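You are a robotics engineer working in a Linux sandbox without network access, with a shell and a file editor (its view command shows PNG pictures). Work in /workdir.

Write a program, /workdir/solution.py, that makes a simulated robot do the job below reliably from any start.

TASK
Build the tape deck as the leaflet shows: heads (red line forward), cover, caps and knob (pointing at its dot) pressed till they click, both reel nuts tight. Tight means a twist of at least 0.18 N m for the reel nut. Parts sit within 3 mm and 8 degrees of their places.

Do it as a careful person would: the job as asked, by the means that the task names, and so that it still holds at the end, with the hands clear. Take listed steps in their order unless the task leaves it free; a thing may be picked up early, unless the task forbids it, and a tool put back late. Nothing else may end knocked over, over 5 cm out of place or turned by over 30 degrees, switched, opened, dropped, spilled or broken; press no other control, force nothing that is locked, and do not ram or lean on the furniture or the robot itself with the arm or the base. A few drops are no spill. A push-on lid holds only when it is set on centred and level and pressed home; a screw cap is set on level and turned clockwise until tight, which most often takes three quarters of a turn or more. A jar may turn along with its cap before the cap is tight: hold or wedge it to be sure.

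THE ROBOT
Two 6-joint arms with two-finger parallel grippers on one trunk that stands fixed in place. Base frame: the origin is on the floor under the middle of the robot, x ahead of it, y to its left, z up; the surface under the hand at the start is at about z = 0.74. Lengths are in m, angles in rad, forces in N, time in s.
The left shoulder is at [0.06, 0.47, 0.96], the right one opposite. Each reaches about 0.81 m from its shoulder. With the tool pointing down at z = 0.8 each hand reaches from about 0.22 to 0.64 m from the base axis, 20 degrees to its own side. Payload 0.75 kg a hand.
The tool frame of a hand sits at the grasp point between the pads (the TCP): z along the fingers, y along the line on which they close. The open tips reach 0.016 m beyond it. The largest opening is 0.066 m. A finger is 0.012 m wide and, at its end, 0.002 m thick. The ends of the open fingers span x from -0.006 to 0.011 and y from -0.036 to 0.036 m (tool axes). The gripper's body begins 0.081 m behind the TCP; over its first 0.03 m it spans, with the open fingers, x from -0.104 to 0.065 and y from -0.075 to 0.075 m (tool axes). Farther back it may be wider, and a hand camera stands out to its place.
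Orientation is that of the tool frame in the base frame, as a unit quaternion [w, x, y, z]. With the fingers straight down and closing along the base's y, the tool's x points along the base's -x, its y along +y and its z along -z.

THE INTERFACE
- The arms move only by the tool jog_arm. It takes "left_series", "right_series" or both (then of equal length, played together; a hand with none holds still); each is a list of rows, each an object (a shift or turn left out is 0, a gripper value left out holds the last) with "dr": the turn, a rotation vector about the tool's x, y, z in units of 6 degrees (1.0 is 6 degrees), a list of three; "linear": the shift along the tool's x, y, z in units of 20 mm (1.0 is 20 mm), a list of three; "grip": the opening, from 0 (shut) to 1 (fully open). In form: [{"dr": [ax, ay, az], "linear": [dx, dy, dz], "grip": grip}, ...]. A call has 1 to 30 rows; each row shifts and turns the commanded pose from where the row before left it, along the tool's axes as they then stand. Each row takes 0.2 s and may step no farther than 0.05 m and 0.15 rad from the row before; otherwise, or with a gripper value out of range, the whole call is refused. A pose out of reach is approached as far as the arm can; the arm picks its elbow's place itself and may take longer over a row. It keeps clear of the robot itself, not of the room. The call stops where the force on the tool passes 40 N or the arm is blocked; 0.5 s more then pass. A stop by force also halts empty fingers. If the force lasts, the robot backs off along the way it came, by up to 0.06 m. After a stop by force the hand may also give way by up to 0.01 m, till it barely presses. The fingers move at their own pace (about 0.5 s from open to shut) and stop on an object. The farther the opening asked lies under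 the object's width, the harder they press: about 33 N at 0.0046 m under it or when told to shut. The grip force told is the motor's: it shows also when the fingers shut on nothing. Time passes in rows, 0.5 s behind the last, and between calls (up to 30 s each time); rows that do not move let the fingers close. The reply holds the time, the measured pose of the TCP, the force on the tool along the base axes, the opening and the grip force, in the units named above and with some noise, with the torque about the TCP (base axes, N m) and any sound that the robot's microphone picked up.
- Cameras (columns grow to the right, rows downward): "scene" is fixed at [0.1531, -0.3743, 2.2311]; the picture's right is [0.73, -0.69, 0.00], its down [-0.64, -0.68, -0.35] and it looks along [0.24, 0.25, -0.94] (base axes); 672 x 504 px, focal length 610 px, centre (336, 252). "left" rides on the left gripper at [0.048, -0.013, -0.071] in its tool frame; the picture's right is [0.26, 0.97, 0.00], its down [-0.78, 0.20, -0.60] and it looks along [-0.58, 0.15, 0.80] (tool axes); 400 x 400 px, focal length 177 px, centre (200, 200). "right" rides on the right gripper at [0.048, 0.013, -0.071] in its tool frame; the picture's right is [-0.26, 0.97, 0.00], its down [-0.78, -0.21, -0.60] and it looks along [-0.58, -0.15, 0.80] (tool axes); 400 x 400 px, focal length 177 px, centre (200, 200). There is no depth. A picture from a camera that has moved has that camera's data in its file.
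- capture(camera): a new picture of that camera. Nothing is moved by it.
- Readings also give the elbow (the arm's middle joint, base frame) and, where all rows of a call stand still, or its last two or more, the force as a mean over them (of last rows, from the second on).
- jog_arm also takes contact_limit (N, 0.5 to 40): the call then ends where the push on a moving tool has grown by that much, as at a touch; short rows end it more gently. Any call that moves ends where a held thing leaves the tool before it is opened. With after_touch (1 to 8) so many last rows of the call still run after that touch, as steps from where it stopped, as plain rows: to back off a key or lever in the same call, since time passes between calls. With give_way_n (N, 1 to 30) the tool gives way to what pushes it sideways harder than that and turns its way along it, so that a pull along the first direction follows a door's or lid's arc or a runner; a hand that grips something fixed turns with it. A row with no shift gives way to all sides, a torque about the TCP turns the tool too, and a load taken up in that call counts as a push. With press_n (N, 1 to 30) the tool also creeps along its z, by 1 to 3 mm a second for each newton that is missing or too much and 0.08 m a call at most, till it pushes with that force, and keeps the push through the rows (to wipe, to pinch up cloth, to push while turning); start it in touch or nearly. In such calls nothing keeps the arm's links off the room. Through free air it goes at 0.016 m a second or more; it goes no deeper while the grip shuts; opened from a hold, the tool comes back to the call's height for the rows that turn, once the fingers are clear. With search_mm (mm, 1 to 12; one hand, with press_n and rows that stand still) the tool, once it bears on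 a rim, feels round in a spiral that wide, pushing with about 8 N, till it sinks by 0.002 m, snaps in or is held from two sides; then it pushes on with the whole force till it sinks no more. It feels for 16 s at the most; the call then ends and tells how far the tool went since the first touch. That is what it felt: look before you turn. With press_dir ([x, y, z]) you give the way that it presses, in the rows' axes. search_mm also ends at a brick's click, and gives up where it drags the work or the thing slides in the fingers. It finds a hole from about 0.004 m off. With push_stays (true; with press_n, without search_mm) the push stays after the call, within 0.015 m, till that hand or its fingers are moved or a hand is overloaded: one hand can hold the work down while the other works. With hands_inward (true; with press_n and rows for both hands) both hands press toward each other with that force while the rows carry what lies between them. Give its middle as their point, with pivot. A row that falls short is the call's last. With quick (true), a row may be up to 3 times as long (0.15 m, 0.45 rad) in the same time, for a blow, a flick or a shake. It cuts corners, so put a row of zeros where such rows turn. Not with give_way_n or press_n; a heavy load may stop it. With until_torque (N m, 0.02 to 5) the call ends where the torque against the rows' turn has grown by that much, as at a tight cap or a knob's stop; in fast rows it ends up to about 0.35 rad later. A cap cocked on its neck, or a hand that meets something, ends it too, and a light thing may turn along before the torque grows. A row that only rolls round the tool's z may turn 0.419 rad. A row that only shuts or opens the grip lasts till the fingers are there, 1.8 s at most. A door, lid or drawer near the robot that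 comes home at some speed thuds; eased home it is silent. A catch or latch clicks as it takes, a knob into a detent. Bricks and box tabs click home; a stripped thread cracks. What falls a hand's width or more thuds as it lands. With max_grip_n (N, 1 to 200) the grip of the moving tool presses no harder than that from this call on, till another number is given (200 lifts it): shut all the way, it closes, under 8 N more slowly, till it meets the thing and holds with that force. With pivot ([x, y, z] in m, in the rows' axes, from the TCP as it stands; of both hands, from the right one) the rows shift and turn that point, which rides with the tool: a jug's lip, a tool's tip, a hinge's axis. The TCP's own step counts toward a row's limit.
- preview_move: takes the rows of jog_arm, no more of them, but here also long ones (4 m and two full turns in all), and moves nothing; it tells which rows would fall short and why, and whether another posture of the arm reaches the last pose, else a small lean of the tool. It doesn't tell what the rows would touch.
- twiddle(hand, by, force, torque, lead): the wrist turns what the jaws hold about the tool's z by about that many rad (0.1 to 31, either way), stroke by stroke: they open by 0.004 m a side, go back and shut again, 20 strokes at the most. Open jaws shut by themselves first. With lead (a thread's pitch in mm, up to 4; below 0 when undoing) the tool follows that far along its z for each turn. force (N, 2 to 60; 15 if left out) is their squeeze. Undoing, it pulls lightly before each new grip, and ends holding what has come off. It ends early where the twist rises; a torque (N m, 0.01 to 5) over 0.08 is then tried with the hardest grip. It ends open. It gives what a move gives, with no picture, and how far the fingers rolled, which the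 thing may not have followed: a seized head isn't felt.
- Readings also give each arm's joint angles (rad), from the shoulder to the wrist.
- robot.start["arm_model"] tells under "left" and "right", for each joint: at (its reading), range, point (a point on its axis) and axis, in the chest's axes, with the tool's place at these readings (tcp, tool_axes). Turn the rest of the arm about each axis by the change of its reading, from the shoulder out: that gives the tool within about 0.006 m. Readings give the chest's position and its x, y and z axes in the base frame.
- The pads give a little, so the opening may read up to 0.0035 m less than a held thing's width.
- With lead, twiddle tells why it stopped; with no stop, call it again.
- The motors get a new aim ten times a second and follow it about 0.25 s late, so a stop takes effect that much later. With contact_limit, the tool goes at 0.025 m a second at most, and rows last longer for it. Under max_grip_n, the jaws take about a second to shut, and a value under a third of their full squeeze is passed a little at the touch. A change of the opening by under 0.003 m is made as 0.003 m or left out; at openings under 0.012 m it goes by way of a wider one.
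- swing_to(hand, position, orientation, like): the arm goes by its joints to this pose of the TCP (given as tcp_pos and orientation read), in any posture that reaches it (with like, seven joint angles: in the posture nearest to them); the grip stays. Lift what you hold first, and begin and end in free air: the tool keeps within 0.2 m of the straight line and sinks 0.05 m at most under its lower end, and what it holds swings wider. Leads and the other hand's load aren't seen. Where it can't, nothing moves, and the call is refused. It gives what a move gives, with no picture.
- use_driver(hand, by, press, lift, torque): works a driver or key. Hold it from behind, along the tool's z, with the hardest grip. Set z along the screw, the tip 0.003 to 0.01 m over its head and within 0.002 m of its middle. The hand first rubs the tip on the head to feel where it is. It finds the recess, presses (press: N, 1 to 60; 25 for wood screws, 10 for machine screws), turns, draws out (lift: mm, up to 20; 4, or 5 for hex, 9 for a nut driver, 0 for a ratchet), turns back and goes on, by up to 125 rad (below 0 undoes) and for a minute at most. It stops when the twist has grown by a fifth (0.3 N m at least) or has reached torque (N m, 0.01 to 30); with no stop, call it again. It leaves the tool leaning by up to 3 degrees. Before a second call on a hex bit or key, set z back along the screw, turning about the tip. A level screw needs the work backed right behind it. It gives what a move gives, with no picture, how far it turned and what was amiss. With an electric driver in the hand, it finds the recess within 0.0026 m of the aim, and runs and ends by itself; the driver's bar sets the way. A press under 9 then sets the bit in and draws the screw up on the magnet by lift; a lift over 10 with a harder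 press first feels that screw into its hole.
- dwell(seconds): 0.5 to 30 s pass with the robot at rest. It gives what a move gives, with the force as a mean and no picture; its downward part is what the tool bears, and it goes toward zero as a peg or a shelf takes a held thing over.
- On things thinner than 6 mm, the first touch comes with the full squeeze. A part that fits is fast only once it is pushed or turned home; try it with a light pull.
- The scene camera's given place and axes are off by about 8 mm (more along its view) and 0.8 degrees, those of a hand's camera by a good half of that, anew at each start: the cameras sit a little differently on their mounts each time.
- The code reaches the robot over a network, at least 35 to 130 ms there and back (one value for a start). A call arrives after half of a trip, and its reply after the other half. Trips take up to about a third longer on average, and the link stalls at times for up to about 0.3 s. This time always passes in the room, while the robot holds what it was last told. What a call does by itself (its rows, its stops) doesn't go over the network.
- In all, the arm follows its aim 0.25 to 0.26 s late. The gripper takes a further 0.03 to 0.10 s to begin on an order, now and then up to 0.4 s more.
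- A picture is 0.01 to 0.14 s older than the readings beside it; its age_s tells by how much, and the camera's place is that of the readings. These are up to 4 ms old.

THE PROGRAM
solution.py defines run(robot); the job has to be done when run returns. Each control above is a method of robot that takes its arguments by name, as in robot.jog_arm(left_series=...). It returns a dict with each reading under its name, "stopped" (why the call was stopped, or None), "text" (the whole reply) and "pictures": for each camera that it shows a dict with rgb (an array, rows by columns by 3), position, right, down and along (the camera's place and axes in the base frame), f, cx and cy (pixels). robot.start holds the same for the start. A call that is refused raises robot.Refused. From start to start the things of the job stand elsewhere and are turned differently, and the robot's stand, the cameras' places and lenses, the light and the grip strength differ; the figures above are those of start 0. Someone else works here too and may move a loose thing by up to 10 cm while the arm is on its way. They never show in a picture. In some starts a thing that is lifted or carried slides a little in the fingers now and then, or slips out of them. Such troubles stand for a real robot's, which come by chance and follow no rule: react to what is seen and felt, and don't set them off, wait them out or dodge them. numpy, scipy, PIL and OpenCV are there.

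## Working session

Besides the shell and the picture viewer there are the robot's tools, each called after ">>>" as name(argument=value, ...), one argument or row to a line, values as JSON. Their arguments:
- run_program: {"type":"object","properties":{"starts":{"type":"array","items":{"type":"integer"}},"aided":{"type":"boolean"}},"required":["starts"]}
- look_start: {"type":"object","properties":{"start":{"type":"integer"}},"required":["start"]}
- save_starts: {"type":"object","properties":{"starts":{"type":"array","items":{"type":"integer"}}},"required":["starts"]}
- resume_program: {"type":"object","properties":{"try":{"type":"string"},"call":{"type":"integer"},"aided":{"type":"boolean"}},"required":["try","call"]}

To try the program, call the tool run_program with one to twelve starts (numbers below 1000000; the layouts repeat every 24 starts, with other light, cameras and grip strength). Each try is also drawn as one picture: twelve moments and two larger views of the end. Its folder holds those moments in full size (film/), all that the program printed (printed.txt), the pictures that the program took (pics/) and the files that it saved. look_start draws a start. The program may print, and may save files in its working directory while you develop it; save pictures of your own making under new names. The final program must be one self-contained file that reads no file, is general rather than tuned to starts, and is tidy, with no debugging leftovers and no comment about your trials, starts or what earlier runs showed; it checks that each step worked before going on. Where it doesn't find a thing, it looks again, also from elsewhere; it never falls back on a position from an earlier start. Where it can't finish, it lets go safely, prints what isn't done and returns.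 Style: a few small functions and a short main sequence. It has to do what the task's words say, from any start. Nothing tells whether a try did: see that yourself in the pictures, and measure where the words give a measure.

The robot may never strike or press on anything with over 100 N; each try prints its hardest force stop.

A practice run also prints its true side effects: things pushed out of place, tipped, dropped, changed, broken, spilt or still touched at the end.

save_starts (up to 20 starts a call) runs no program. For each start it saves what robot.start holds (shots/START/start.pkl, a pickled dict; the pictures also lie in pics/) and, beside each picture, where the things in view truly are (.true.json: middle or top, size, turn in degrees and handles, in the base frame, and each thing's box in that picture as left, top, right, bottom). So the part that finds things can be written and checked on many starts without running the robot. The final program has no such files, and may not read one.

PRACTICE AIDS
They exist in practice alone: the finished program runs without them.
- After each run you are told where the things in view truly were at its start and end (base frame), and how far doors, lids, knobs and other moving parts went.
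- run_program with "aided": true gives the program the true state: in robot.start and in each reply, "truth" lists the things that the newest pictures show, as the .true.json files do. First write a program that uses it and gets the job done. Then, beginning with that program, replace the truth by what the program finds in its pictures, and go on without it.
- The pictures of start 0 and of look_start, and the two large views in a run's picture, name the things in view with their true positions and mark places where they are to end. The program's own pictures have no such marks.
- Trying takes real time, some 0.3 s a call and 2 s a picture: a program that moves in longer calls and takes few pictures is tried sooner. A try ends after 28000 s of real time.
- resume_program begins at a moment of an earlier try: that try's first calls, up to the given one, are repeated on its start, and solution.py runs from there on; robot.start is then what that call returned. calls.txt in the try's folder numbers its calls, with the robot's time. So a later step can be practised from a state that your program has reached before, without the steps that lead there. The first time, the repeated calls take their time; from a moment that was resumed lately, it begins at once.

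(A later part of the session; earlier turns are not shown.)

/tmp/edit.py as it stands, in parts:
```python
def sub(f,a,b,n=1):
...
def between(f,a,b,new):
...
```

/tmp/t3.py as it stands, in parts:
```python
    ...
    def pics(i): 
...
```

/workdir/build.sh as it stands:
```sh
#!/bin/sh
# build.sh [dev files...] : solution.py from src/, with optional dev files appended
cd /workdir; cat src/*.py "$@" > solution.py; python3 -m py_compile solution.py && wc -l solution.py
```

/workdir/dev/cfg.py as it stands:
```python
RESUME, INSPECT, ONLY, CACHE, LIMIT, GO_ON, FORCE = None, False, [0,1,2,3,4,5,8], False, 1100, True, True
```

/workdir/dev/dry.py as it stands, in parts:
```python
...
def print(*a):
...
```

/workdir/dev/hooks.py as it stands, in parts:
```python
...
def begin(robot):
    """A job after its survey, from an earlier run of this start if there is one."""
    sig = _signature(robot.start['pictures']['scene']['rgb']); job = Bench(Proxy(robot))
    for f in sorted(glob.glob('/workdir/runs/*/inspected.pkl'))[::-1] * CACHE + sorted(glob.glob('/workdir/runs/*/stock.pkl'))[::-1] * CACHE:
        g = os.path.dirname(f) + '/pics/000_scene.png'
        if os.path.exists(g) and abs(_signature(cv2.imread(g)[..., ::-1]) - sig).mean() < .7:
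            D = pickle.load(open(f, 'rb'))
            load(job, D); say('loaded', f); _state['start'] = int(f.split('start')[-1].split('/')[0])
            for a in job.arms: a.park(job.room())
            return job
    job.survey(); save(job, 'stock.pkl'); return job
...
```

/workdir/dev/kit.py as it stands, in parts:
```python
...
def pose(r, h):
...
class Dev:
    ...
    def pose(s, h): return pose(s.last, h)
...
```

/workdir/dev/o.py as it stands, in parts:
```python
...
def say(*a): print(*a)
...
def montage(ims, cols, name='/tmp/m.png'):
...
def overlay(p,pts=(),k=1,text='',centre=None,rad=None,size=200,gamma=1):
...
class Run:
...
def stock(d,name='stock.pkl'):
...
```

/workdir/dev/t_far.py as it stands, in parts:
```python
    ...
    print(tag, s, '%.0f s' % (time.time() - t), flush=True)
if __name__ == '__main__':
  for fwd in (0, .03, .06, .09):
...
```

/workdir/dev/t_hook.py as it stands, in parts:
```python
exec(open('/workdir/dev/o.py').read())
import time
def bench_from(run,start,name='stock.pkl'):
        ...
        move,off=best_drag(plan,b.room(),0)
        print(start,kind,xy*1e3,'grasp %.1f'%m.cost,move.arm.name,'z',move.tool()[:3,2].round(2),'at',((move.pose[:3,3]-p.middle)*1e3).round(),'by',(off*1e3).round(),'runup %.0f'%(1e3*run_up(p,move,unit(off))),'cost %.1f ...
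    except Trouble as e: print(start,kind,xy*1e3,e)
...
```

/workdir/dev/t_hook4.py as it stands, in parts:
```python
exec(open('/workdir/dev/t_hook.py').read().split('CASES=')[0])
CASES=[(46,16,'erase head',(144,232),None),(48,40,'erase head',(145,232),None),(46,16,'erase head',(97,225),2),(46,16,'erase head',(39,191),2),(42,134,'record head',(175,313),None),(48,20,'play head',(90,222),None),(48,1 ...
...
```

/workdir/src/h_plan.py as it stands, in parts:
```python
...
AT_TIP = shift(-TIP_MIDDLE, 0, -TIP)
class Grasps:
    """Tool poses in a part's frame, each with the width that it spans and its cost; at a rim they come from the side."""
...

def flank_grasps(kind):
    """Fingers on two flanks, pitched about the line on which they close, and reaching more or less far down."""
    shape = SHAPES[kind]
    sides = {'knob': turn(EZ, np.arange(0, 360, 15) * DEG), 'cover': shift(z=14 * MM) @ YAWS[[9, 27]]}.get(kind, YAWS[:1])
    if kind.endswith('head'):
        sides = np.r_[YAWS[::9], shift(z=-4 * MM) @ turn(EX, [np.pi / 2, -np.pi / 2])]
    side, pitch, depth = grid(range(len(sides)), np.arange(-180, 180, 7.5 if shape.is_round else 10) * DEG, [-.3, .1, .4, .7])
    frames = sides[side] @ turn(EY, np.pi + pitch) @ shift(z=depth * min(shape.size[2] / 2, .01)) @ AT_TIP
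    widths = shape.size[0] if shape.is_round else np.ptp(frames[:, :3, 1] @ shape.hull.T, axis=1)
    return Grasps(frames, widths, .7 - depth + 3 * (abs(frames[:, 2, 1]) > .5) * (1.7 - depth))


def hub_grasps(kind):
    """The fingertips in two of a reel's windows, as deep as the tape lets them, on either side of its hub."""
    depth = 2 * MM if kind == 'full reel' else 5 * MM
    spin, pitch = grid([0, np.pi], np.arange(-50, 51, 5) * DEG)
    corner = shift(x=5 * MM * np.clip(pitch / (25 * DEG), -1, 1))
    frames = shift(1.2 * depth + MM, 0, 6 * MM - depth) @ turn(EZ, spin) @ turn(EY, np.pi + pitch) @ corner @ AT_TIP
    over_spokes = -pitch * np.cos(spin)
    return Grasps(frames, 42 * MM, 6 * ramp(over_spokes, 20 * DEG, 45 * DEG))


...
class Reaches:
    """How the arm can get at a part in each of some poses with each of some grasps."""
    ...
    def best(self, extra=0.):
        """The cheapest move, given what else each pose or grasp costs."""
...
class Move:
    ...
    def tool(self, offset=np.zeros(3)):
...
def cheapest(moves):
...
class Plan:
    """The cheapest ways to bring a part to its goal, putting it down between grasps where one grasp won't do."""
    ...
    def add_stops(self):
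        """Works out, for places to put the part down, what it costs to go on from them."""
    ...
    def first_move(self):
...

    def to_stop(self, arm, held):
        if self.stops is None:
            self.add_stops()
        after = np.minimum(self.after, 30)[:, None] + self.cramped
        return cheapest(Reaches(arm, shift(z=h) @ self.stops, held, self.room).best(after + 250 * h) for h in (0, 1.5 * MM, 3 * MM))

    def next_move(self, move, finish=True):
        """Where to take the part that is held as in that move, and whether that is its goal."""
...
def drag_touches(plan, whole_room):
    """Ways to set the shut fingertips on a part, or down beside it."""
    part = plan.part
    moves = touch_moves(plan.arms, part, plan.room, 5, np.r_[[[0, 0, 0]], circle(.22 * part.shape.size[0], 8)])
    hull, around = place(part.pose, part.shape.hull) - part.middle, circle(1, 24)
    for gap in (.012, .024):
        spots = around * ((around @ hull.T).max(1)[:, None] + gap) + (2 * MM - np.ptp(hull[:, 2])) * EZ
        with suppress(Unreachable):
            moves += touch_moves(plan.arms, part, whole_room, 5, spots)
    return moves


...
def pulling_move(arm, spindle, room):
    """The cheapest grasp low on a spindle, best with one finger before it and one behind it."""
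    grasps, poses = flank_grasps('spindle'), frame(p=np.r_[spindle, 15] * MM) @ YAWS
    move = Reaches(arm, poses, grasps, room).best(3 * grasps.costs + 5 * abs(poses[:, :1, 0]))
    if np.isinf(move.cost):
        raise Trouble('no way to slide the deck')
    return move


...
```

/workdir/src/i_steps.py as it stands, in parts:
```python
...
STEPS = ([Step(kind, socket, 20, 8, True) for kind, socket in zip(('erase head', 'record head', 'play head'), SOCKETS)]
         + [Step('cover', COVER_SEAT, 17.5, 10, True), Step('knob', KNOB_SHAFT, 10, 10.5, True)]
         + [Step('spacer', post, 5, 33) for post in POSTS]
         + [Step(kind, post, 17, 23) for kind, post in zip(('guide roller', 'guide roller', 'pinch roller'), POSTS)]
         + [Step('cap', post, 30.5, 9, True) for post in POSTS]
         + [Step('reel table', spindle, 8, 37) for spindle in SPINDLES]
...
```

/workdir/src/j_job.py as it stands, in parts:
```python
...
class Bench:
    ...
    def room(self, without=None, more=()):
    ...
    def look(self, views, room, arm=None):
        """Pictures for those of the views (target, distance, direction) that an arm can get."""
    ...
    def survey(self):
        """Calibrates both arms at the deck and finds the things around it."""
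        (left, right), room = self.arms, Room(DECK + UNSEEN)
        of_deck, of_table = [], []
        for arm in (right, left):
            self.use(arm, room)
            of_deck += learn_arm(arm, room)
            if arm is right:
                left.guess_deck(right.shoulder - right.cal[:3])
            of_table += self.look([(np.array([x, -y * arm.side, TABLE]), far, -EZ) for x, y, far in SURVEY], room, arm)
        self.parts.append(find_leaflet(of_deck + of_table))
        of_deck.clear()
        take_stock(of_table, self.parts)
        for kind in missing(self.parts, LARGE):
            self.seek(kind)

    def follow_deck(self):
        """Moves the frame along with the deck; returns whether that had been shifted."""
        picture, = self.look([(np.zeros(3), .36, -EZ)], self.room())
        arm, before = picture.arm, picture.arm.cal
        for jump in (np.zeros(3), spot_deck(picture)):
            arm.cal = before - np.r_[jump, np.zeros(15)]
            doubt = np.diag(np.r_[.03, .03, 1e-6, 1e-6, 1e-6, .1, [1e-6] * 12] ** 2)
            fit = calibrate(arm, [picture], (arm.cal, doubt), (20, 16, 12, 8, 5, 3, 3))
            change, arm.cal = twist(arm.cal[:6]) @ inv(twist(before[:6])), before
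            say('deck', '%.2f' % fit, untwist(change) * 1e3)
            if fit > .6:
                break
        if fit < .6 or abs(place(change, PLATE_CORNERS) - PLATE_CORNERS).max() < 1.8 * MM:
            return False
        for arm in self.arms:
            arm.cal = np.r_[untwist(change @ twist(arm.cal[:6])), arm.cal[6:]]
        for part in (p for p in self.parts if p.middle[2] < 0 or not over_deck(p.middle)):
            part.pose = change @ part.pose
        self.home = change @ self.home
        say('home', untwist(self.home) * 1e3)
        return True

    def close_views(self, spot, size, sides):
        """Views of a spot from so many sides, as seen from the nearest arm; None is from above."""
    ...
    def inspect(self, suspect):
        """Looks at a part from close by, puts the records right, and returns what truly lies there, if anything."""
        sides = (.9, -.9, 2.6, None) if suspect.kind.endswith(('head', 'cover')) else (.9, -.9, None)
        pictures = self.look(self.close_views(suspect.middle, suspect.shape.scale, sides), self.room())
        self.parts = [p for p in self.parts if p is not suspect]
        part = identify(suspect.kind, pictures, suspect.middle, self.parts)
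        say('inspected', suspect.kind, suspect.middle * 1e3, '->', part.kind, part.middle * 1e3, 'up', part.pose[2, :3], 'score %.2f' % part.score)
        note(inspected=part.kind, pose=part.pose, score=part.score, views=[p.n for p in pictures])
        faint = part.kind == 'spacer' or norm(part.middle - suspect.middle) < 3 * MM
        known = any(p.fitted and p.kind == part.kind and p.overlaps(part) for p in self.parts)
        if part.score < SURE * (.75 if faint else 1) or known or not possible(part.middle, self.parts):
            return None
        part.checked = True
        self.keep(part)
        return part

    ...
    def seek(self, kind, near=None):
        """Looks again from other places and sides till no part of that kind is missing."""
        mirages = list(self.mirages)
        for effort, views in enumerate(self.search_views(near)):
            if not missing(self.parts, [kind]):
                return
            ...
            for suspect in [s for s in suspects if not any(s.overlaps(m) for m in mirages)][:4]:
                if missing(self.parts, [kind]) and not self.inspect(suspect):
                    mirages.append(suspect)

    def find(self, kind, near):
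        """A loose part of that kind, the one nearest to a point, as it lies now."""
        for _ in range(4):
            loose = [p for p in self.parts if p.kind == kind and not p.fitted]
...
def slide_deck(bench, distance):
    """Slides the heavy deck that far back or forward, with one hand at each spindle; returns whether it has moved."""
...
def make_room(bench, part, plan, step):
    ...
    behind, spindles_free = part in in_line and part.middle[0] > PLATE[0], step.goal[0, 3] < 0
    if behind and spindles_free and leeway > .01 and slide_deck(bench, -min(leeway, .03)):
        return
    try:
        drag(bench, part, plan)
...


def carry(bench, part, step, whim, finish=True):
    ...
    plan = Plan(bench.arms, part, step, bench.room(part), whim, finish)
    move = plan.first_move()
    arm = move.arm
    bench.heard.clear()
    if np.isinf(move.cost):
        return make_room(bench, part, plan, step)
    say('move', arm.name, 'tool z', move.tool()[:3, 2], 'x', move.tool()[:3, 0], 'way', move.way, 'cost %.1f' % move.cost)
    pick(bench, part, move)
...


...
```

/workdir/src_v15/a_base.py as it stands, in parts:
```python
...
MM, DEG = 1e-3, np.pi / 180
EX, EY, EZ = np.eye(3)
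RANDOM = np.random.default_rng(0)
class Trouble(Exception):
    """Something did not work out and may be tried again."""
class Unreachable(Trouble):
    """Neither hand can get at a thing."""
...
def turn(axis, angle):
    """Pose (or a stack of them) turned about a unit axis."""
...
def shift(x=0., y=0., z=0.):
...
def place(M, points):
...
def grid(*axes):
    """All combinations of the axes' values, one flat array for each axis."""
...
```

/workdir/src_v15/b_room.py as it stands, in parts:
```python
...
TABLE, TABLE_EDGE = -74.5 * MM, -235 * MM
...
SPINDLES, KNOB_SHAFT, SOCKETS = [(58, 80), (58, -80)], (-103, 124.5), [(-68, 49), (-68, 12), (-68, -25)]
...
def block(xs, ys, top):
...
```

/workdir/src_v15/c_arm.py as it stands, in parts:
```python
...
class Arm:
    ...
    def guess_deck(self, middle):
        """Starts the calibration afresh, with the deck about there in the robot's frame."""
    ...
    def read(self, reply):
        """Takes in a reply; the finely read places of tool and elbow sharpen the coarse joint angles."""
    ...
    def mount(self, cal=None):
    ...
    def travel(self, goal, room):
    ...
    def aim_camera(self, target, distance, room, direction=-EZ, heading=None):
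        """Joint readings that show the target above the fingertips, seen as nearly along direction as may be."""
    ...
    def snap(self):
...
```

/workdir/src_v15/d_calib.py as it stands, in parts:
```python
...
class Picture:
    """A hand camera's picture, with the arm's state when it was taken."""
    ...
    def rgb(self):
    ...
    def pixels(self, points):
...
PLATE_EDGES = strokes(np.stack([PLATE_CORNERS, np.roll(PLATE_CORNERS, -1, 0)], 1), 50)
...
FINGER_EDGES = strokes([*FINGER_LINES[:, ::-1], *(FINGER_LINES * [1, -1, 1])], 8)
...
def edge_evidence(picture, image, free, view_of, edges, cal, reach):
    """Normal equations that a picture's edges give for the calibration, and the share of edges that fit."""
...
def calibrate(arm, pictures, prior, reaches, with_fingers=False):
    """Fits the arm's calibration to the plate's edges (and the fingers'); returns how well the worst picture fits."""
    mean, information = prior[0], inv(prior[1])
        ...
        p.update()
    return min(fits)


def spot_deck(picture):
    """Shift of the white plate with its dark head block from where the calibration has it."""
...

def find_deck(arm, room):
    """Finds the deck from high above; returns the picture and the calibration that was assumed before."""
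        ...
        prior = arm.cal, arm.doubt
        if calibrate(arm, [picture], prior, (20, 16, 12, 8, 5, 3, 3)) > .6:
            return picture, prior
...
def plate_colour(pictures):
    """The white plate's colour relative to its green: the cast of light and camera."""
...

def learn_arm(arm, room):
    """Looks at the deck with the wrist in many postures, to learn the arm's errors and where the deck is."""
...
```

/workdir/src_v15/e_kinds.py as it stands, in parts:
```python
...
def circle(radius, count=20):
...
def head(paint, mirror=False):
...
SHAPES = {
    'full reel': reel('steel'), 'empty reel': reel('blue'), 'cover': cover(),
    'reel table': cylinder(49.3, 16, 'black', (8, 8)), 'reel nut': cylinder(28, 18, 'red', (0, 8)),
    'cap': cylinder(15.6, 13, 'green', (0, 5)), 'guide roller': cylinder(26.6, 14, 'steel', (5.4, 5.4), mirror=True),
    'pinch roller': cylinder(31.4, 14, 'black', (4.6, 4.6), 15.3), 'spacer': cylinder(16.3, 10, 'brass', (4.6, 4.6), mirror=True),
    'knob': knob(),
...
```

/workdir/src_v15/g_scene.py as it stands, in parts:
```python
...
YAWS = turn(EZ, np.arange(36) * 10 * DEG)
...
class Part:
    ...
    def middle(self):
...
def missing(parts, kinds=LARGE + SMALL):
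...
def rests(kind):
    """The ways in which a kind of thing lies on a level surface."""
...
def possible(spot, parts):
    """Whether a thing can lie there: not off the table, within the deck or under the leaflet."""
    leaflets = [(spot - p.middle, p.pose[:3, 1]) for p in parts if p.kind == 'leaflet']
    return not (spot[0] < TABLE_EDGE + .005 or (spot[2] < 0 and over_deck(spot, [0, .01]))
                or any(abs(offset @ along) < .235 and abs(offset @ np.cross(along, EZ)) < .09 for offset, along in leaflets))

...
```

View /tmp/m.png

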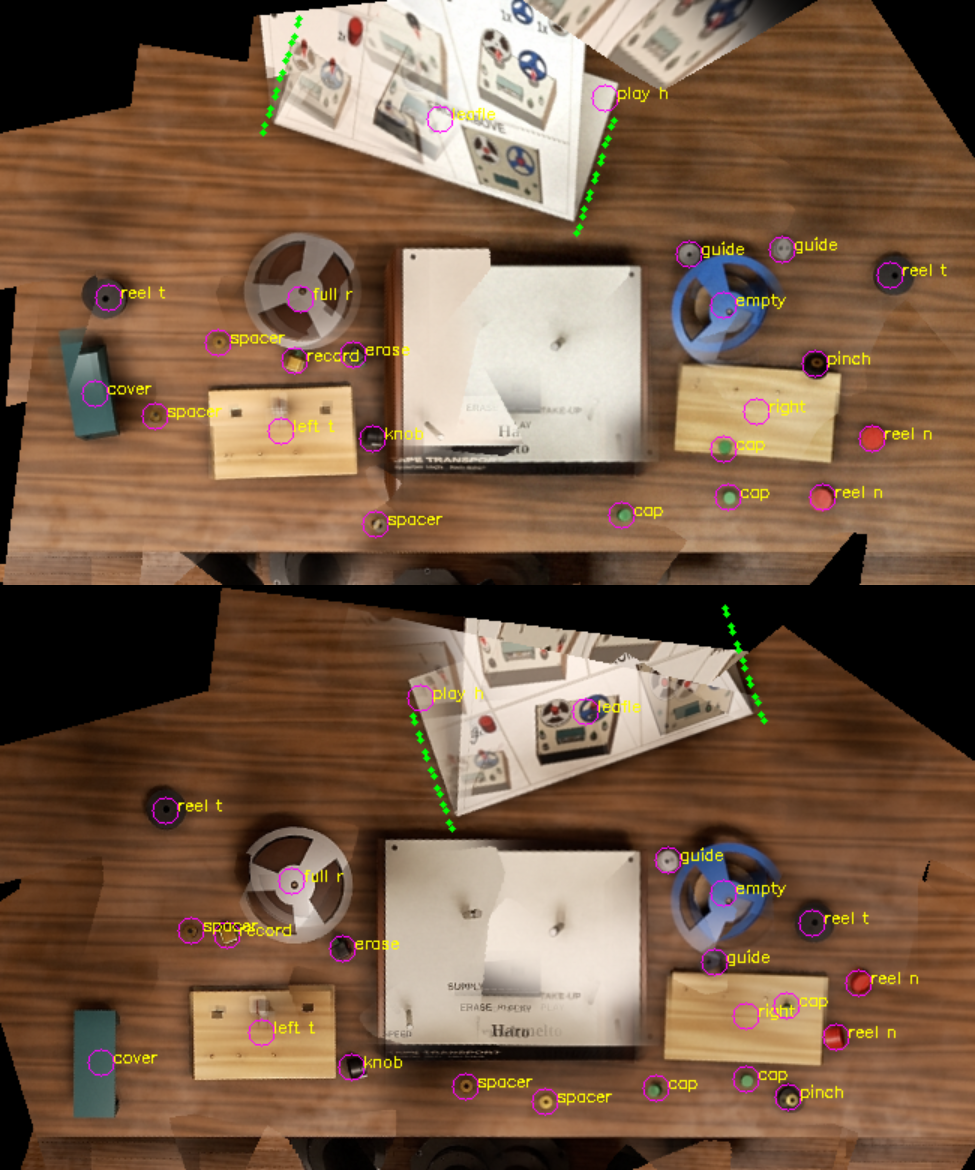

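```bash
cd /workdir && cat > dev/t_cal.py <<'E'
exec(open('/workdir/dev/o.py').read())
def replay(run,start,name='right',verbose=True):
    R=Run(run,start); ns=[n for n,m in R.pics.items() if m['arm']==name and ('learn_arm' in m['by'] or 'find_deck' in m['by'])]
    a=copy.copy(R.arms[name]); a.nominal_mount=R.pics[ns[0]]['mount']
    def pic(n):
        m=R.pics[n]; a.q,a.width=m['q'],m['width']
        P=Picture(a,dict(rgb=np.array(Image.open(R.files[n]).convert('RGB')),f=m['f'],cx=200,cy=200)); P.n=n; return P
    return R,ns,a,pic
def fits(a,pictures,reach=2):
    out=[edge_evidence(p, p.rgb.min(2), p.free, lambda c, p=p: inv(a.tool(p.q, c) @ a.mount(c)), PLATE_EDGES,a.cal,reach)[2] for p in pictures]
    b=np.max([p.rgb.mean(2) for p in pictures], 0)
    out.append(edge_evidence(pictures[0], b, np.ones_like(b), lambda c: inv(a.mount(c)), FINGER_EDGES,a.cal,reach)[2])
    return np.round(out,2)
if __name__=='__main__' and len(sys.argv)>2:
    R,ns,a,pic=replay(int(sys.argv[1]),int(sys.argv[2]))
    print(ns,[R.pics[n]['by'] for n in ns])
    a.cal=R.pics[ns[0]]['cal']; p=pic(ns[0]); middle=a.shoulder-a.cal[:3]
    a.guess_deck(middle+spot_deck(p)); prior=a.cal,a.doubt
    print(calibrate(a,[p],prior,(20,16,12,8,5,3,3))); pictures=[p]
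    for n in ns[1:]:
        pictures.append(pic(n)); calibrate(a,pictures[-1:],(a.cal,a.doubt),(20,12,6)); calibrate(a,pictures,prior,(6,4,3)); print(fits(a,pictures))
    print(calibrate(a,pictures,prior,(12,8,5,3,2,2),True),fits(a,pictures)); print(a.cal)
    b=np.max([p.rgb.mean(2) for p in pictures], 0)
    ims=[overlay(p,[PLATE_EDGES[0]],text=p.n) for p in pictures]
    im=np.uint8(np.repeat(b[...,None],3,2))
    for u in pictures[0].pixels(place(inv(a.mount()),FINGER_EDGES[0])): cv2.circle(im,np.int32(u*16),11,(255,0,255),-1,cv2.LINE_AA,4)
    montage(ims+[im],3)
E
python3 dev/t_cal.py 48 22
```

```text
[3, 5, 7, 9, 11, 14, 16, 18] ['find_deck<learn_arm', 'learn_arm<survey', 'learn_arm<survey', 'learn_arm<survey', 'learn_arm<survey', 'learn_arm<survey', 'learn_arm<survey', 'learn_arm<survey']
1.0
[1.   0.99 0.17]
[1.   0.99 0.99 0.25]
[1.   0.99 0.99 1.   0.25]
[1.   0.99 0.99 1.   0.99 0.58]
[0.99 0.99 0.99 1.   0.99 1.   0.83]
[1.   0.99 0.99 1.   0.99 1.   0.99 0.83]
[1.   0.99 0.99 1.   0.99 1.   0.99 0.55 0.62]
0.48484848484848486 [1.   0.99 0.99 1.   0.99 1.   0.99 0.49 1.  ]
[-0.517 -0.416  0.147 -0.002 -0.     0.001  0.     0.     0.006 -0.017 -0.012  0.084 -0.003 -0.002  0.008 -0.003  0.004 -0.007]
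```

View /tmp/m.png

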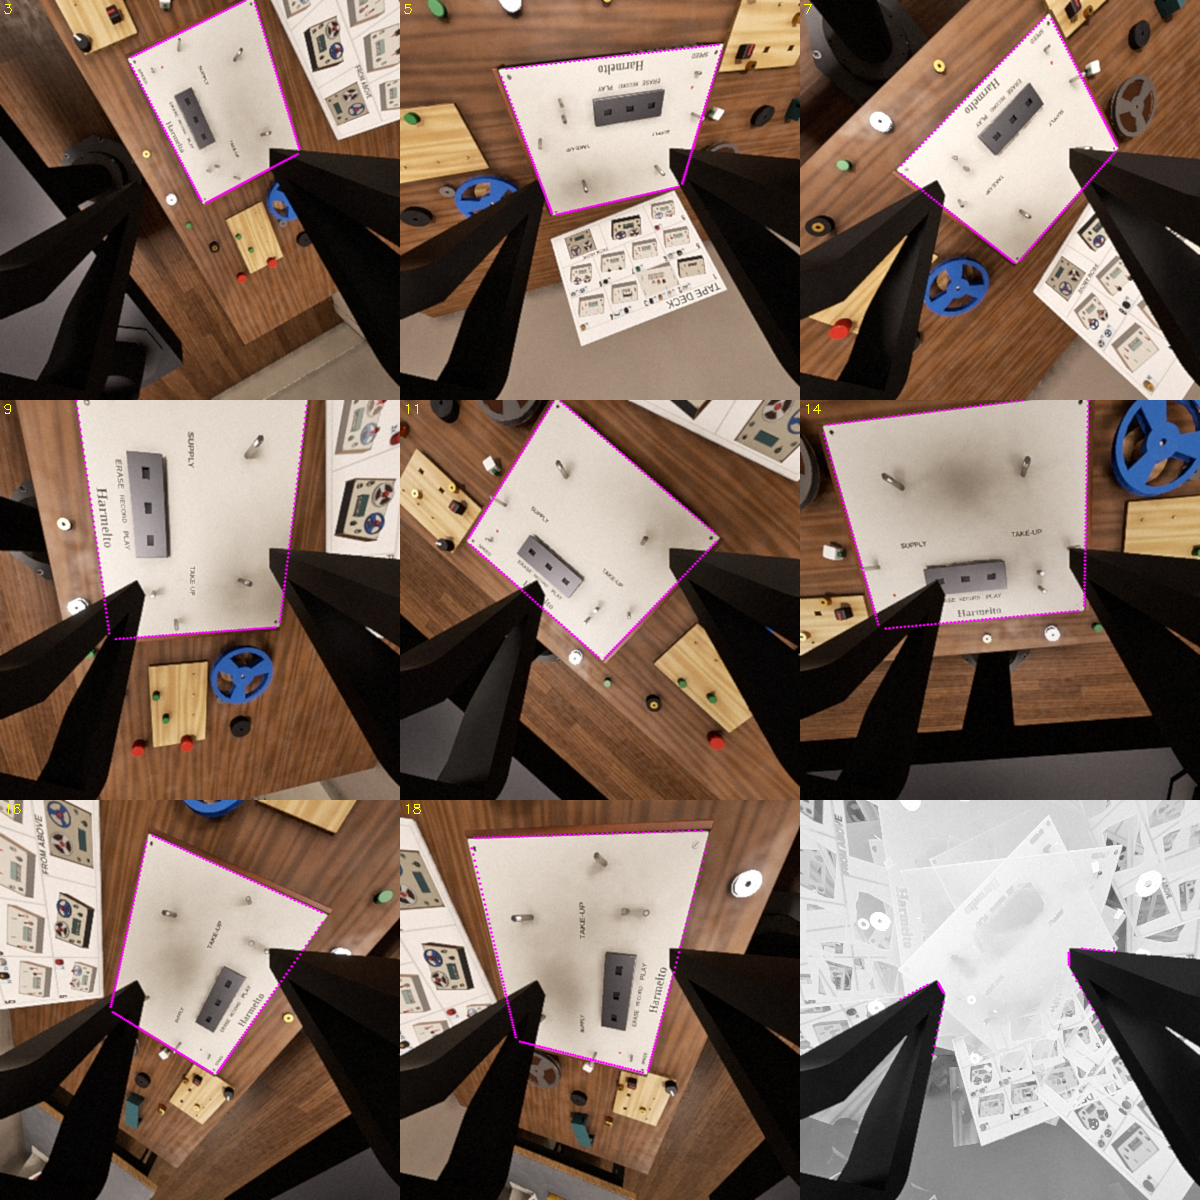

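```bash
cd /workdir && tail -4 runs/048_start22/jog.txt | cut -c1-300; tail -5 runs/048_start22/calls.txt | cut -c1-200; cat runs/048_start22/pics/023_right.json | head -c 600; cat > dev/t_cal2.py <<'E'
import sys; sys.argv=sys.argv[:1]
exec(open('/workdir/dev/t_cal.py').read())
from multiprocessing import Pool
def one(job):
    run,start,name=job
    try:
        R,ns,a,pic=replay(run,start,name)
        last=[m for n,m in R.pics.items() if m['arm']==name and n>ns[-1]]
        a.cal=last[0]['cal']; pictures=[pic(n) for n in ns[-8:]]
        return job,len(ns),fits(a,pictures)
    except Exception as e: return job,0,repr(e)
jobs=[(int(d[-3-len(d.split('_')[-1])-1:][:3]),int(d.split('start')[-1]),n) for d in sorted(glob.glob('/workdir/runs/04[0-8]_start*')) if os.path.exists(d+'/stock.pkl') for n in ('right','left')]
with Pool(6) as P:
    for j,n,f in P.imap(one,jobs):
        if isinstance(f,str) or f.min()<.9 or n!=8: print(j,n,f)
print(len(jobs))
E
nproc; timeout 500 python3 dev/t_cal2.py
```

```text
10 17.2 r follow 8   q [ 498  560  939  255 1177 2592] tip [ -4.97 -81.72 201.1 ] w 66.0 F [4.1, 2.2, 0.0] T [-0.05, 0.01, 0.0] G 0.1 | right joints allow a turn about the tool's z of: [0.349, -5.585]
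13 27.4 r follow 43   q [  783   726   710  -283  1456 -2595] tip [-48.16 -40.   171.06] w 66.0 F [2.2, 2.8, 0.6] T [-0.02, 0.08, -0.01] G 0.1 | right joints allow a turn about the tool's z of: [5.585, -0.349]
15 30.4 r follow 10   q [  770   627   809  -351  1514 -1529] tip [-57.98 -82.38 197.18] w 66.0 F [2.1, 2.0, 0.6] T [0.02, -0.01, 0.05] G 0.2 | right joints allow a turn about the tool's z of: [4.538, -1.396]
17 32.5 r follow 4   q [  786   701   810  -277  1542 -1150] tip [-77.49 -68.06 149.12] w 66.0 F [-2.1, -1.9, -0.4] T [-0.04, -0.06, -0.02] G 0.1 | right joints allow a turn about the tool's z of: [4.189, -1.92]
14 27.5 s capture
15 30.4 s jog_arm
16 30.6 s capture
17 32.5 s jog_arm
18 32.6 s capture
{"position": [0.4776, -0.154, 1.0516], "right": [-0.9654, -0.1163, -0.2333], "down": [-0.212, 0.8713, 0.4426], "along": [0.1518, 0.4767, -0.8659], "f": 176.6, "cx": 200.0, "cy": 200.0, "age_s": 0.05}2
(42, 133, 'right') 8 [1.   1.   1.   1.   1.   0.99 1.   0.99 0.85]
(42, 135, 'left') 8 [1.   0.99 0.99 1.   1.   0.83 1.   0.99 1.  ]
(44, 145, 'left') 8 [1.   0.99 0.99 1.   0.99 0.99 0.99 0.82 1.  ]
(44, 155, 'left') 8 [1.   0.97 0.96 0.96 0.99 0.99 0.96 0.9  0.83]
(46, 133, 'right') 8 [1.   1.   1.   1.   1.   0.99 1.   0.99 0.85]
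(48, 38, 'right') 8 [0.82 0.99 0.99 1.   1.   0.99 1.   0.99 1.  ]
(48, 40, 'left') 8 [1.   1.   0.99 1.   0.99 0.99 0.99 0.99 0.83]
108
```

```bash
cd /workdir && cat src/e_kinds.py src/i_steps.py; cat dev/edit.py; sed -n 295,335p src/j_job.py; sed -n 1,40p src/a_base.py
```

```text
# ---------------------------------------------------------------- what the parts look like (sizes in mm)

def circle(radius, count=20):
    a = np.arange(count) * 2 * np.pi / count
    return np.c_[np.cos(a), np.sin(a), 0 * a] * radius


def rows(*columns):
    """Table whose columns are points, directions or numbers, repeated where only one is given."""
    columns = [np.atleast_2d(np.asarray(c, np.float32)) for c in columns]
    count = max(len(c) for c in columns)
    return np.hstack([np.broadcast_to(c, (count, c.shape[1])) for c in columns])


class Shape:
    """Edges (point, piece, the two faces' normals, worth inside the outline) and painted spots (point, normal, area)."""

    def __init__(self, size, paint, is_round, mirror=False):
        """A mirror shows its paint only where it reflects what is above."""
        self.size, self.paint, self.is_round, self.mirror = np.array(size) * MM, paint, is_round, mirror
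        self.edges, self.spots = np.zeros((0, 13), np.float32), {}
        half = np.array(size) / 2
        self.scale = np.sqrt(size[0] * size[1]) * MM
        if is_round:
            self.hull = np.r_[circle(half[0], 12) + half[2] * EZ, circle(half[0], 12) - half[2] * EZ] * MM
        else:
            self.hull = box_points(*np.c_[-half, half])

    def edge(self, points, pieces, one, other, worth=1.):
        self.edges = np.r_[self.edges, rows(points * MM, pieces * MM, one, other, worth)]
        return self

    def spot(self, paint, points, normal, area, neutral=.5):
        """Adds spots that count for a pose where the paint shows more than neutral, else against it."""
        points = np.atleast_2d(points)
        new = rows(points * MM, normal, area * MM ** 2 / len(points), neutral)
        self.spots[paint] = np.r_[self.spots.get(paint, new[:0]), new]
        return self

    def ring(self, radius, z, normal, other, worth=1., count=20):
        around = circle(1, count)
        return self.edge(around * radius + z * EZ, np.cross(EZ, around) * radius * 2 * np.pi / count, normal, other, worth)

    def band(self, paint, inner, outer, z, normal, worth=1., neutral=.5, count=10):
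        radii = np.sqrt(inner ** 2 + (outer ** 2 - inner ** 2) * np.array([.2, .65]))
        points = np.r_[circle(radii[0], count), place(turn(EZ, np.pi / count), circle(radii[1], count))] + z * EZ
        return self.spot(paint, points, normal, worth * np.pi * (outer ** 2 - inner ** 2), neutral)


def cylinder(diameter, height, paint, holes=(0, 0), hub=0, mirror=False):
    """A round part with holes of these diameters in top and bottom."""
    shape, r, around = Shape((diameter, diameter, height), paint, True, mirror), diameter / 2, circle(1)
    for up, hole in zip((EZ, -EZ), holes):
        z = up[2] * height / 2
        shape.ring(r, z, up, around, .7).band(paint, max(hole, hub) / 2 + .5, r, z, up)
        if hole:
            shape.ring(hole / 2, z, up, up, count=10).band('hole', 0, hole * .4, z, up, 3, .3, 2)
        if hub:
            shape.ring(hub / 2, z, up, up, count=10).band('brass', hole / 2 + 1, hub / 2, z, up, 2, count=5)
        before, after = (place(turn(EZ, a), around) for a in (-np.pi / 20, np.pi / 20))
        shape.edge(around * r + z / 2 * EZ, EZ * height / 2, before, after, 0)
        shape.spot(paint, around[::2] * r + z / 2 * EZ, around[::2], np.pi * r * height)
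    return shape


def cuboid(size, paint, bevel=0., mirror=False, count=5):
    shape, half = Shape(size, paint, False, mirror), np.array(size) / 2
    t = (np.arange(count)[:, None] + .5) / count * 2 - 1
    for a, b, c in (np.roll(np.eye(3), k, 0) for k in range(3)):
        for i, j in ((1, 1), (1, -1), (-1, 1), (-1, -1)):
            shape.edge((i * a + j * b + t * c) * (half - .3 * bevel), 2 * c * half / count, i * a, j * b, .5)
        u, v = np.array(grid([-.65, 0, .65], [-.65, 0, .65]))[..., None]
        for i in (1, -1):
            shape.spot(paint, (u * a + v * b + i * c) * half, i * c, 4 * (a @ half) * (b @ half))
    return shape


def painted_line(shape, paint, start, end, normal, worth):
    """A thin line that stands out from what is beside it."""
    points = np.linspace(start, end, 6)
    beside = 3.5 * unit(np.cross(normal, np.subtract(end, start)))
    shape.spot(paint, points, normal, worth, .15)
    return shape.spot(paint, np.r_[points + beside, points - beside], normal, -worth, 0)


def head(paint, mirror=False):
    shape = cuboid((22, 20, 20), paint, 2, mirror)
    painted_line(shape, 'red', (-10, 0, 10), (-2, 0, 10), EZ, 200)
    painted_line(shape, 'red', (-11, 0, -7), (-11, 0, 9), -EX, 300)
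    plug = cuboid((8, 12, 8), 'green').spots['green']
    shape.spot('green', plug[:, :3] / MM - 14 * EZ, plug[:, 3:6], 1000, 0)
    shape.hull = np.r_[shape.hull, box_points((-4, 4), (-6, 6), (-18, -17))]
    return shape


def knob():
    return painted_line(cylinder(25, 17, 'black', (0, 5)), 'white', (2, 0, 9), (12, 0, 9), EZ, 300)


def cover():
    """A box that is open below and at the front."""
    shape = cuboid((48, 124.5, 35), 'teal', count=8)
    front = shape.edges[:, 0] < -23 * MM
    shape.edges[front & (shape.edges[:, 2] < -17 * MM), :3] += [0, 0, 31.5 * MM]
    spots = shape.spots['teal']
    spots[spots[:, 3] < -.5, 6:] *= [-.5, 1]
    return shape


def reel(paint):
    """A hub and a rim joined by three spokes, the first along x."""
    shape = Shape((127, 127, 12), paint, True)
    shape.ring(63.7, 6, EZ, circle(1, 40), count=40).ring(3.4, 6, EZ, EZ, count=10).ring(63.7, -6, -EZ, circle(1, 40), count=40)
    shape.band(paint, 55, 63, 6, EZ, 2, count=20).band(paint, 6, 21, 6, EZ, 2)
    radii = np.linspace(26, 50, 4)[:, None]
    for spoke in (0, 120, 240):
        ways = turn(EZ, (spoke + np.array([-18.5, 18.5, -9, 9, 32, 50, 70, 88])) * DEG)[:, :3, 0]
        for way in ways[:2]:
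            shape.edge(radii * way + 6 * EZ, 8 * way, EZ, EZ, .6)
        for radius in (22, 54):
            shape.edge(radius * ways[4:] + 6 * EZ, np.cross(EZ, ways[4:]) * radius * .36, EZ, EZ, .6)
        shape.spot(paint, (radii[1::2] * ways[2:4, None]).reshape(-1, 3) + 6 * EZ, EZ, 1200)
        shape.spot(paint, (radii[1:3] * ways[5:7, None]).reshape(-1, 3) + 6 * EZ, EZ, -1200)
    return shape


SHAPES = {
    'full reel': reel('steel'), 'empty reel': reel('blue'), 'cover': cover(),
    'reel table': cylinder(49.3, 16, 'black', (8, 8)), 'reel nut': cylinder(28, 18, 'red', (0, 8)),
    'cap': cylinder(15.6, 13, 'green', (0, 5)), 'guide roller': cylinder(26.6, 14, 'steel', (5.4, 5.4), mirror=True),
    'pinch roller': cylinder(31.4, 14, 'black', (4.6, 4.6), 15.3), 'spacer': cylinder(16.3, 10, 'brass', (4.6, 4.6), mirror=True),
    'knob': knob(),
    'erase head': head('black'), 'record head': head('brass', True), 'play head': head('steel'),
    'left tray': cuboid((119, 189, 12), 'pine', count=8), 'right tray': cuboid((119, 209, 12), 'pine', count=8),
    'leaflet': cuboid((297, 420, 1), 'steel', count=12), 'stand': cylinder(72, 36, 'pine'), 'spindle': cylinder(14, 20, 'steel')}


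# ---------------------------------------------------------------- the leaflet's steps

POSTS = GUIDE_POSTS + [PINCH_POST]
COVER_SEAT, NUT_TIGHT = (-67.3, 12.6), 37 * MM


class Step:
    """A kind of part, the place of its middle, how far it slides into that place (all mm), and whether it clicks."""

    def __init__(self, kind, spot, height, slide, clicks=False):
        self.kind, self.goal, self.slide, self.clicks = kind, frame(p=np.r_[spot, height] * MM), slide * MM, clicks
        self.poses = self.goal @ YAWS if kind in REELS else alike(kind, self.goal)
        self.home = NUT_TIGHT if kind == 'reel nut' else height * MM
        self.releases = np.array([-2.5, 0, 2.5] if clicks else [0, 1.5, 3] if slide < 20 else [0, 2.5, 5, 7.5]) * MM

    def askew(self, pose):
        """By what angle a part at this place is turned from how it belongs."""
        return angle_between(self.poses[:, :3, 0], pose[:3, 0]).min()

    def pushes(self, pose):
        """How often it is worth pushing on a part at this place before it is taken up again."""
        stuck = self.kind == 'cover' and pose[2, 3] > self.home + 4 * MM
        return 0 if self.askew(pose) > 6 * DEG else 1 if stuck else 4


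STEPS = ([Step(kind, socket, 20, 8, True) for kind, socket in zip(('erase head', 'record head', 'play head'), SOCKETS)]
         + [Step('cover', COVER_SEAT, 17.5, 10, True), Step('knob', KNOB_SHAFT, 10, 10.5, True)]
         + [Step('spacer', post, 5, 33) for post in POSTS]
         + [Step(kind, post, 17, 23) for kind, post in zip(('guide roller', 'guide roller', 'pinch roller'), POSTS)]
         + [Step('cap', post, 30.5, 9, True) for post in POSTS]
         + [Step('reel table', spindle, 8, 37) for spindle in SPINDLES]
         + [Step(kind, spindle, 22, 21) for kind, spindle in zip(REELS, SPINDLES)]
         + [Step('reel nut', spindle, 44, 2.5) for spindle in SPINDLES])
def sub(f,a,b,n=1):
    f='/workdir/src/'+[x for x in __import__('os').listdir('/workdir/src') if x.startswith(f)][0]
    s=open(f).read(); assert s.count(a)>=1,(f,a); open(f,'w').write(s.replace(a,b) if n==0 else s.replace(a,b,n))
def between(f,a,b,new):
    f='/workdir/src/'+[x for x in __import__('os').listdir('/workdir/src') if x.startswith(f)][0]
    s=open(f).read(); i=s.index(a); j=len(s) if b is None else s.index(b,i+1); open(f,'w').write(s[:i]+new+s[j:])
    raise Trouble('it does not go in')


PECKS = np.r_[[[0, 0, 0]], circle(1.5, 5), circle(3, 8)] * MM


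def thread_on(nut, move, step):
    """Sets the nut on the spindle's end, first well off centre, then round the middle till it sinks lower or is held fast."""
    arm, move.pose[2, 3], heights = move.arm, step.goal[2, 3], []
    for aside in np.r_[[7 * MM * unit(move.tool()[:3, 1] * [1, 1, 0])], PECKS]:
        line_up(nut, move, 7 * MM, aside)
        arm.press(5, 6)
        heights.append(offset_of(move)[2])
        say('pecked', aside * 1e3, (arm.tool() @ inv(move.grasp) - move.pose)[:3, 3] * 1e3, arm.reply[arm.name + '_force'])
        if heights[-1] < max(heights) - 1.25 * MM:
            return leave(nut, move, step)
        arm.rise(12 * MM, contact_limit=10)
        say('pulled', '%.1f' % ((offset_of(move)[2] - heights[-1]) * 1e3), arm.reply[arm.name + '_force'], arm.reply['stopped'] and 'stopped')
        if offset_of(move)[2] < heights[-1] + 2.5 * MM:
            return leave(nut, move, step)
    raise Trouble('it does not take the thread')


def watch(bench, reel, move):
    """Where the other arm sees the lower mouth of the held reel's bore."""
    holder, watcher = move.arm, bench.other(move.arm)
    expected, room = holder.tool() @ inv(move.grasp), bench.room(reel, holder.outlines())
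    outward, pictures = np.arctan2(*(expected[:3, 3] - watcher.cal[:3])[1::-1]), []
    watcher.grip(OPEN)
    for side in (1, -1):
        watcher.travel(watcher.aim_camera(expected[:3, 3], .2, room, slanted(outward + side, .5)), room)
        pictures.append(watcher.snap())
    pose, score = search(reel.shape, pictures, expected @ YAWS[:12], [4 * MM, 4 * MM, 4 * MM, .1, .1, .1], 3000, 14)
    say('watched %.2f' % score, 'off expected', (pose - expected)[:3, 3] * 1e3, 'off goal', (pose - move.pose)[:3, 3] * 1e3, 'up', pose[:3, 2])
    note(watched=reel.kind, pose=pose, score=score, views=[p.n for p in pictures])
    if score < LIKELY:
        raise Trouble('it is not to be seen in the fingers')
    return place(pose, -6 * MM * EZ)


def slip_on(bench, reel, move, step):
"""Builds the tape deck with two arms, guided by their hand cameras.

All places are kept in the deck's frame: origin in the middle of its top plate, x to the back, y to the left, z up.
"""
import re
from contextlib import suppress
from itertools import product

import cv2
import numpy as np
from numpy.linalg import inv, norm
from scipy.ndimage import gaussian_filter1d
from scipy.spatial.transform import Rotation

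cv2.setNumThreads(1)
MM, DEG = 1e-3, np.pi / 180
EX, EY, EZ = np.eye(3)
RANDOM = np.random.default_rng(0)


class Trouble(Exception):
    """Something did not work out and may be tried again."""


class Unreachable(Trouble):
    """Neither hand can get at a thing."""


class Failure(Exception):
    """The job cannot go on."""


# ---------------------------------------------------------------- poses

def frame(R=np.eye(3), p=(0, 0, 0)):
    """Pose matrix (or a stack of them) from rotation and position."""
    R, p = np.asarray(R), np.asarray(p)
    M = np.zeros(np.broadcast_shapes(R.shape[:-2], p.shape[:-1]) + (4, 4))
    M[..., :3, :3], M[..., :3, 3], M[..., 3, 3] = R, p, 1
    return M
```

```bash
cd /workdir && cp -r src src_v16 && python3 - <<'E'
exec(open('/workdir/dev/edit.py').read())
# calibration: leave out a picture that disagrees, or start again
sub('d_','''returns how well the worst picture fits."""''','''returns how well each of them fits."""''')
sub('d_','    return min(fits)\n','    return fits\n')
sub('d_','if calibrate(arm, [picture], prior, (20, 16, 12, 8, 5, 3, 3)) > .6:','if calibrate(arm, [picture], prior, (20, 16, 12, 8, 5, 3, 3))[0] > .6:')
sub('j_','fit = calibrate(arm, [picture], (arm.cal, doubt)','fit, = calibrate(arm, [picture], (arm.cal, doubt)')
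between('d_','def learn_arm',None,'''def circle_deck(arm, room):
    """Pictures of the deck with the wrist in many postures, and the calibration that was assumed before them."""
    first, prior = find_deck(arm, room)
    pictures = [first]
    outward = np.arctan2(*-arm.cal[1::-1])
    for heading, distance, x in ((2.6, .34, 0), (1.7, .3, -.04), (.8, .26, 0), (0, .3, 0), (-.8, .26, -.04), (-1.7, .3, 0), (-2.6, .24, -.04)):
        target = np.array([x, -.04 * arm.side, 0])
        arm.travel(arm.aim_camera(target, distance, room, heading=outward + heading * arm.side), room)
        pictures.append(arm.snap())
        calibrate(arm, pictures[-1:], (arm.cal, arm.doubt), (20, 12, 6))
        calibrate(arm, pictures, prior, (6, 4, 3))
    return pictures, prior


def learn_arm(arm, room):
    """Learns the arm's errors and where the deck is; a picture that disagrees with the others is left out."""
    for _ in range(3):
        pictures, prior = circle_deck(arm, room)
        while len(pictures) > 5:
            *fits, fingers = calibrate(arm, pictures, prior, (12, 8, 5, 3, 2, 2), with_fingers=True)
            say('calibrated', arm.name, np.array(fits), '%.2f' % fingers)
            if min(fits) > .7 and fingers > .5:
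                arm.white = plate_colour(pictures)
                return pictures
            pictures.pop(np.argmin(fits))
    raise Trouble(f'the {arm.name} camera does not agree with its arm')
''')
# nothing lies under or behind the leaflet
sub('g_','within the deck or under the leaflet.','within the deck, or under or behind the leaflet.')
sub('g_','abs(offset @ along) < .235 and abs(offset @ np.cross(along, EZ)) < .09','abs(offset @ along) < .235 and offset @ np.cross(along, EZ) > -.09')
sub('j_','''        pictures = self.look(self.close_views(suspect.middle, suspect.shape.scale, sides), self.room())
        self.parts = [p for p in self.parts if p is not suspect]
''','''        room, self.parts = self.room(), [p for p in self.parts if p is not suspect]
        pictures = self.look(self.close_views(suspect.middle, suspect.shape.scale, sides), room)
''')
sub('j_','''                if missing(self.parts, [kind]) and not self.inspect(suspect):
                    mirages.append(suspect)
''','''                mirages.append(suspect)
                with suppress(Trouble):
                    if missing(self.parts, [kind]):
                        self.inspect(suspect)
''')
sub('h_',"raise Trouble('no way to slide the deck')","raise Unreachable('no way to slide the deck')")
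sub('j_','''    if behind and spindles_free and leeway > .01 and slide_deck(bench, -min(leeway, .03)):
        return
''','''    with suppress(Unreachable):
        if behind and spindles_free and leeway > .01 and slide_deck(bench, -min(leeway, .03)):
            return
''')
# grasps on a head's edges
between('h_','def flank_grasps','def hub_grasps','''def pitched_grasps(shape, sides):
    """Fingers closing along the y of each side, pitched about that line, and reaching more or less far down."""
    side, pitch, depth = grid(range(len(sides)), np.arange(-180, 180, 7.5 if shape.is_round else 10) * DEG, [-.3, .1, .4, .7])
    frames = sides[side] @ turn(EY, np.pi + pitch) @ shift(z=depth * min(shape.size[2] / 2, .01)) @ AT_TIP
    widths = shape.size[0] if shape.is_round else np.ptp(frames[:, :3, 1] @ shape.hull.T, axis=1)
    return Grasps(frames, widths, .7 - depth + 3 * (abs(frames[:, 2, 1]) > .5) * (1.7 - depth))


def flank_grasps(kind):
    """Fingers on two opposite flanks."""
    sides = {'knob': turn(EZ, np.arange(0, 360, 15) * DEG), 'cover': shift(z=14 * MM) @ YAWS[[9, 27]]}.get(kind, YAWS[:1])
    if kind.endswith('head'):
        sides = np.r_[YAWS[::9], shift(z=-4 * MM) @ turn(EX, [np.pi / 2, -np.pi / 2])]
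    return pitched_grasps(SHAPES[kind], sides)


def edge_grasps(kind):
    """Fingers on two opposite edges of a head."""
    quarters = np.radians([45, 135, 225, 315])
    return pitched_grasps(SHAPES[kind], np.r_[turn(EZ, quarters), turn(EX, quarters), turn(EY, quarters) @ YAWS[9]])


''')
sub('h_','''    def to_stop(self, arm, held):
''','''    def edge_move(self):
        """The best grasp for putting aside a head whose flanks are out of reach."""
        part, grasps, moves = self.part, edge_grasps(self.part.kind), []
        for arm in self.arms:
            onward = (Reaches(arm, self.stops, grasps, self.room).cost + self.cramped + self.after[:, None]).min(0)
            reaches = Reaches(arm, part.pose[None], grasps, self.room, True, part.shape.hull)
            moves.append(reaches.best(grasps.costs + onward + self.whim * RANDOM.random(len(onward))))
        return cheapest(moves)

    def to_stop(self, arm, held):
''')
sub('j_','''    move = plan.first_move()
    arm = move.arm
''','''    move = plan.first_move()
    if np.isinf(move.cost) and part.kind.endswith('head'):
        move, finish = plan.edge_move(), False
        say('by its edges')
    arm = move.arm
''')
E
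cat > dev/t_edge.py <<'E'
exec(open('/workdir/dev/t_hook.py').read().split('CASES=')[0])
CASES=[(46,16,'erase head',(144,232),None),(48,40,'erase head',(145,232),None),(46,16,'erase head',(97,225),2),(46,16,'erase head',(39,191),2),(42,134,'record head',(175,313),None),(48,20,'play head',(90,222),None),(48,11,'erase head',(26,209),None)]
for run,start,kind,xy,way in CASES:
    b=bench_from(run,start); xy=np.array(xy)*MM
    p=min([p for p in b.parts if p.kind==kind],key=lambda p:norm(p.middle[:2]-xy))
    if way==2: p.pose=shift(*xy,TABLE)@turn(EZ,1.1)@rests(kind)[2]
    else: p.pose[:2,3]=xy
    step=next(s for s in STEPS if s.kind==kind); t=time.time()
    plan=Plan(b.arms,p,step,b.room(p)); m=plan.first_move(); t1=time.time()
    if plan.stops is None: plan.add_stops()
    e=plan.edge_move()
    print(start,kind,xy*1e3,'flank %.1f'%m.cost,'edge %.1f'%e.cost,e.arm.name,'z',e.tool()[:3,2].round(2),'y',e.tool()[:3,1].round(2),'way',e.way,'w %.1f open %.1f'%(e.width*1e3,e.opening*1e3),'t %.0f %.0f'%(t1-t,time.time()-t1),flush=True)
    if np.isfinite(e.cost):
        n,f=plan.next_move(e,False); print('    stop',n.pose[:3,3]*1e3,n.pose[2,:3],n.cost)
b=bench_from(48,11); room=b.room(more=[block((-140, 140), (-6, 6), 400)])
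for arm,sp in zip(b.arms,SPINDLES):
    try: print(pulling_move(arm,sp,room).cost)
    except Trouble as e: print(arm.name,e,arm.cal[:3])
E
python3 dev/t_edge.py
```

```text
16 erase head [144. 232.] flank inf edge 12.0 left z [ 0.29 -0.4  -0.87] y [ 0.81  0.59 -0.  ] way [0. 0. 1.] w 30.4 open 40.4 t 4 4
    stop [-115.  150.   10.] [ 0. -1.  0.] 5.624829488817928
40 erase head [145. 232.] flank inf edge 12.0 left z [ 0.31 -0.39 -0.87] y [ 0.78  0.62 -0.  ] way [0. 0. 1.] w 30.4 open 40.4 t 4 4
    stop [-115.  150.   10.] [ 0. -1.  0.] 5.627429514350501
16 erase head [ 97. 225.] flank inf edge inf left z [ 0. -0. -1.] y [ 0.31 -0.95  0.  ] way [0. 0. 0.] w 29.7 open 29.7 t 4 4
16 erase head [ 39. 191.] flank inf edge inf left z [ 0. -0. -1.] y [ 0.31 -0.95  0.  ] way [0. 0. 0.] w 29.7 open 29.7 t 5 4
134 record head [175. 313.] flank inf edge inf left z [-0.99 -0.17  0.  ] y [ 0.12 -0.7  -0.71] way [0. 0. 0.] w 29.7 open 29.7 t 3 3
20 play head [ 90. 222.] flank 8.2 edge inf left z [-0.57  0.82  0.  ] y [-0.58 -0.4  -0.71] way [0. 0. 0.] w 29.7 open 29.7 t 4 4
11 erase head [ 26. 209.] flank 12.7 edge inf left z [0.68 0.73 0.  ] y [ 0.52 -0.48  0.71] way [0. 0. 0.] w 29.7 open 29.7 t 4 4
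left no way to slide the deck [-0.472  0.671  0.146]
0.09786977415664279
```

```bash
cd /workdir && echo "RESUME, INSPECT, ONLY, CACHE, LIMIT, GO_ON, FORCE = None, False, [0,1,2], False, 1100, True, False" > dev/cfg.py && ./build.sh dev/hooks.py dev/cfg.py dev/exp8.py
```

```text
2345 solution.py
```

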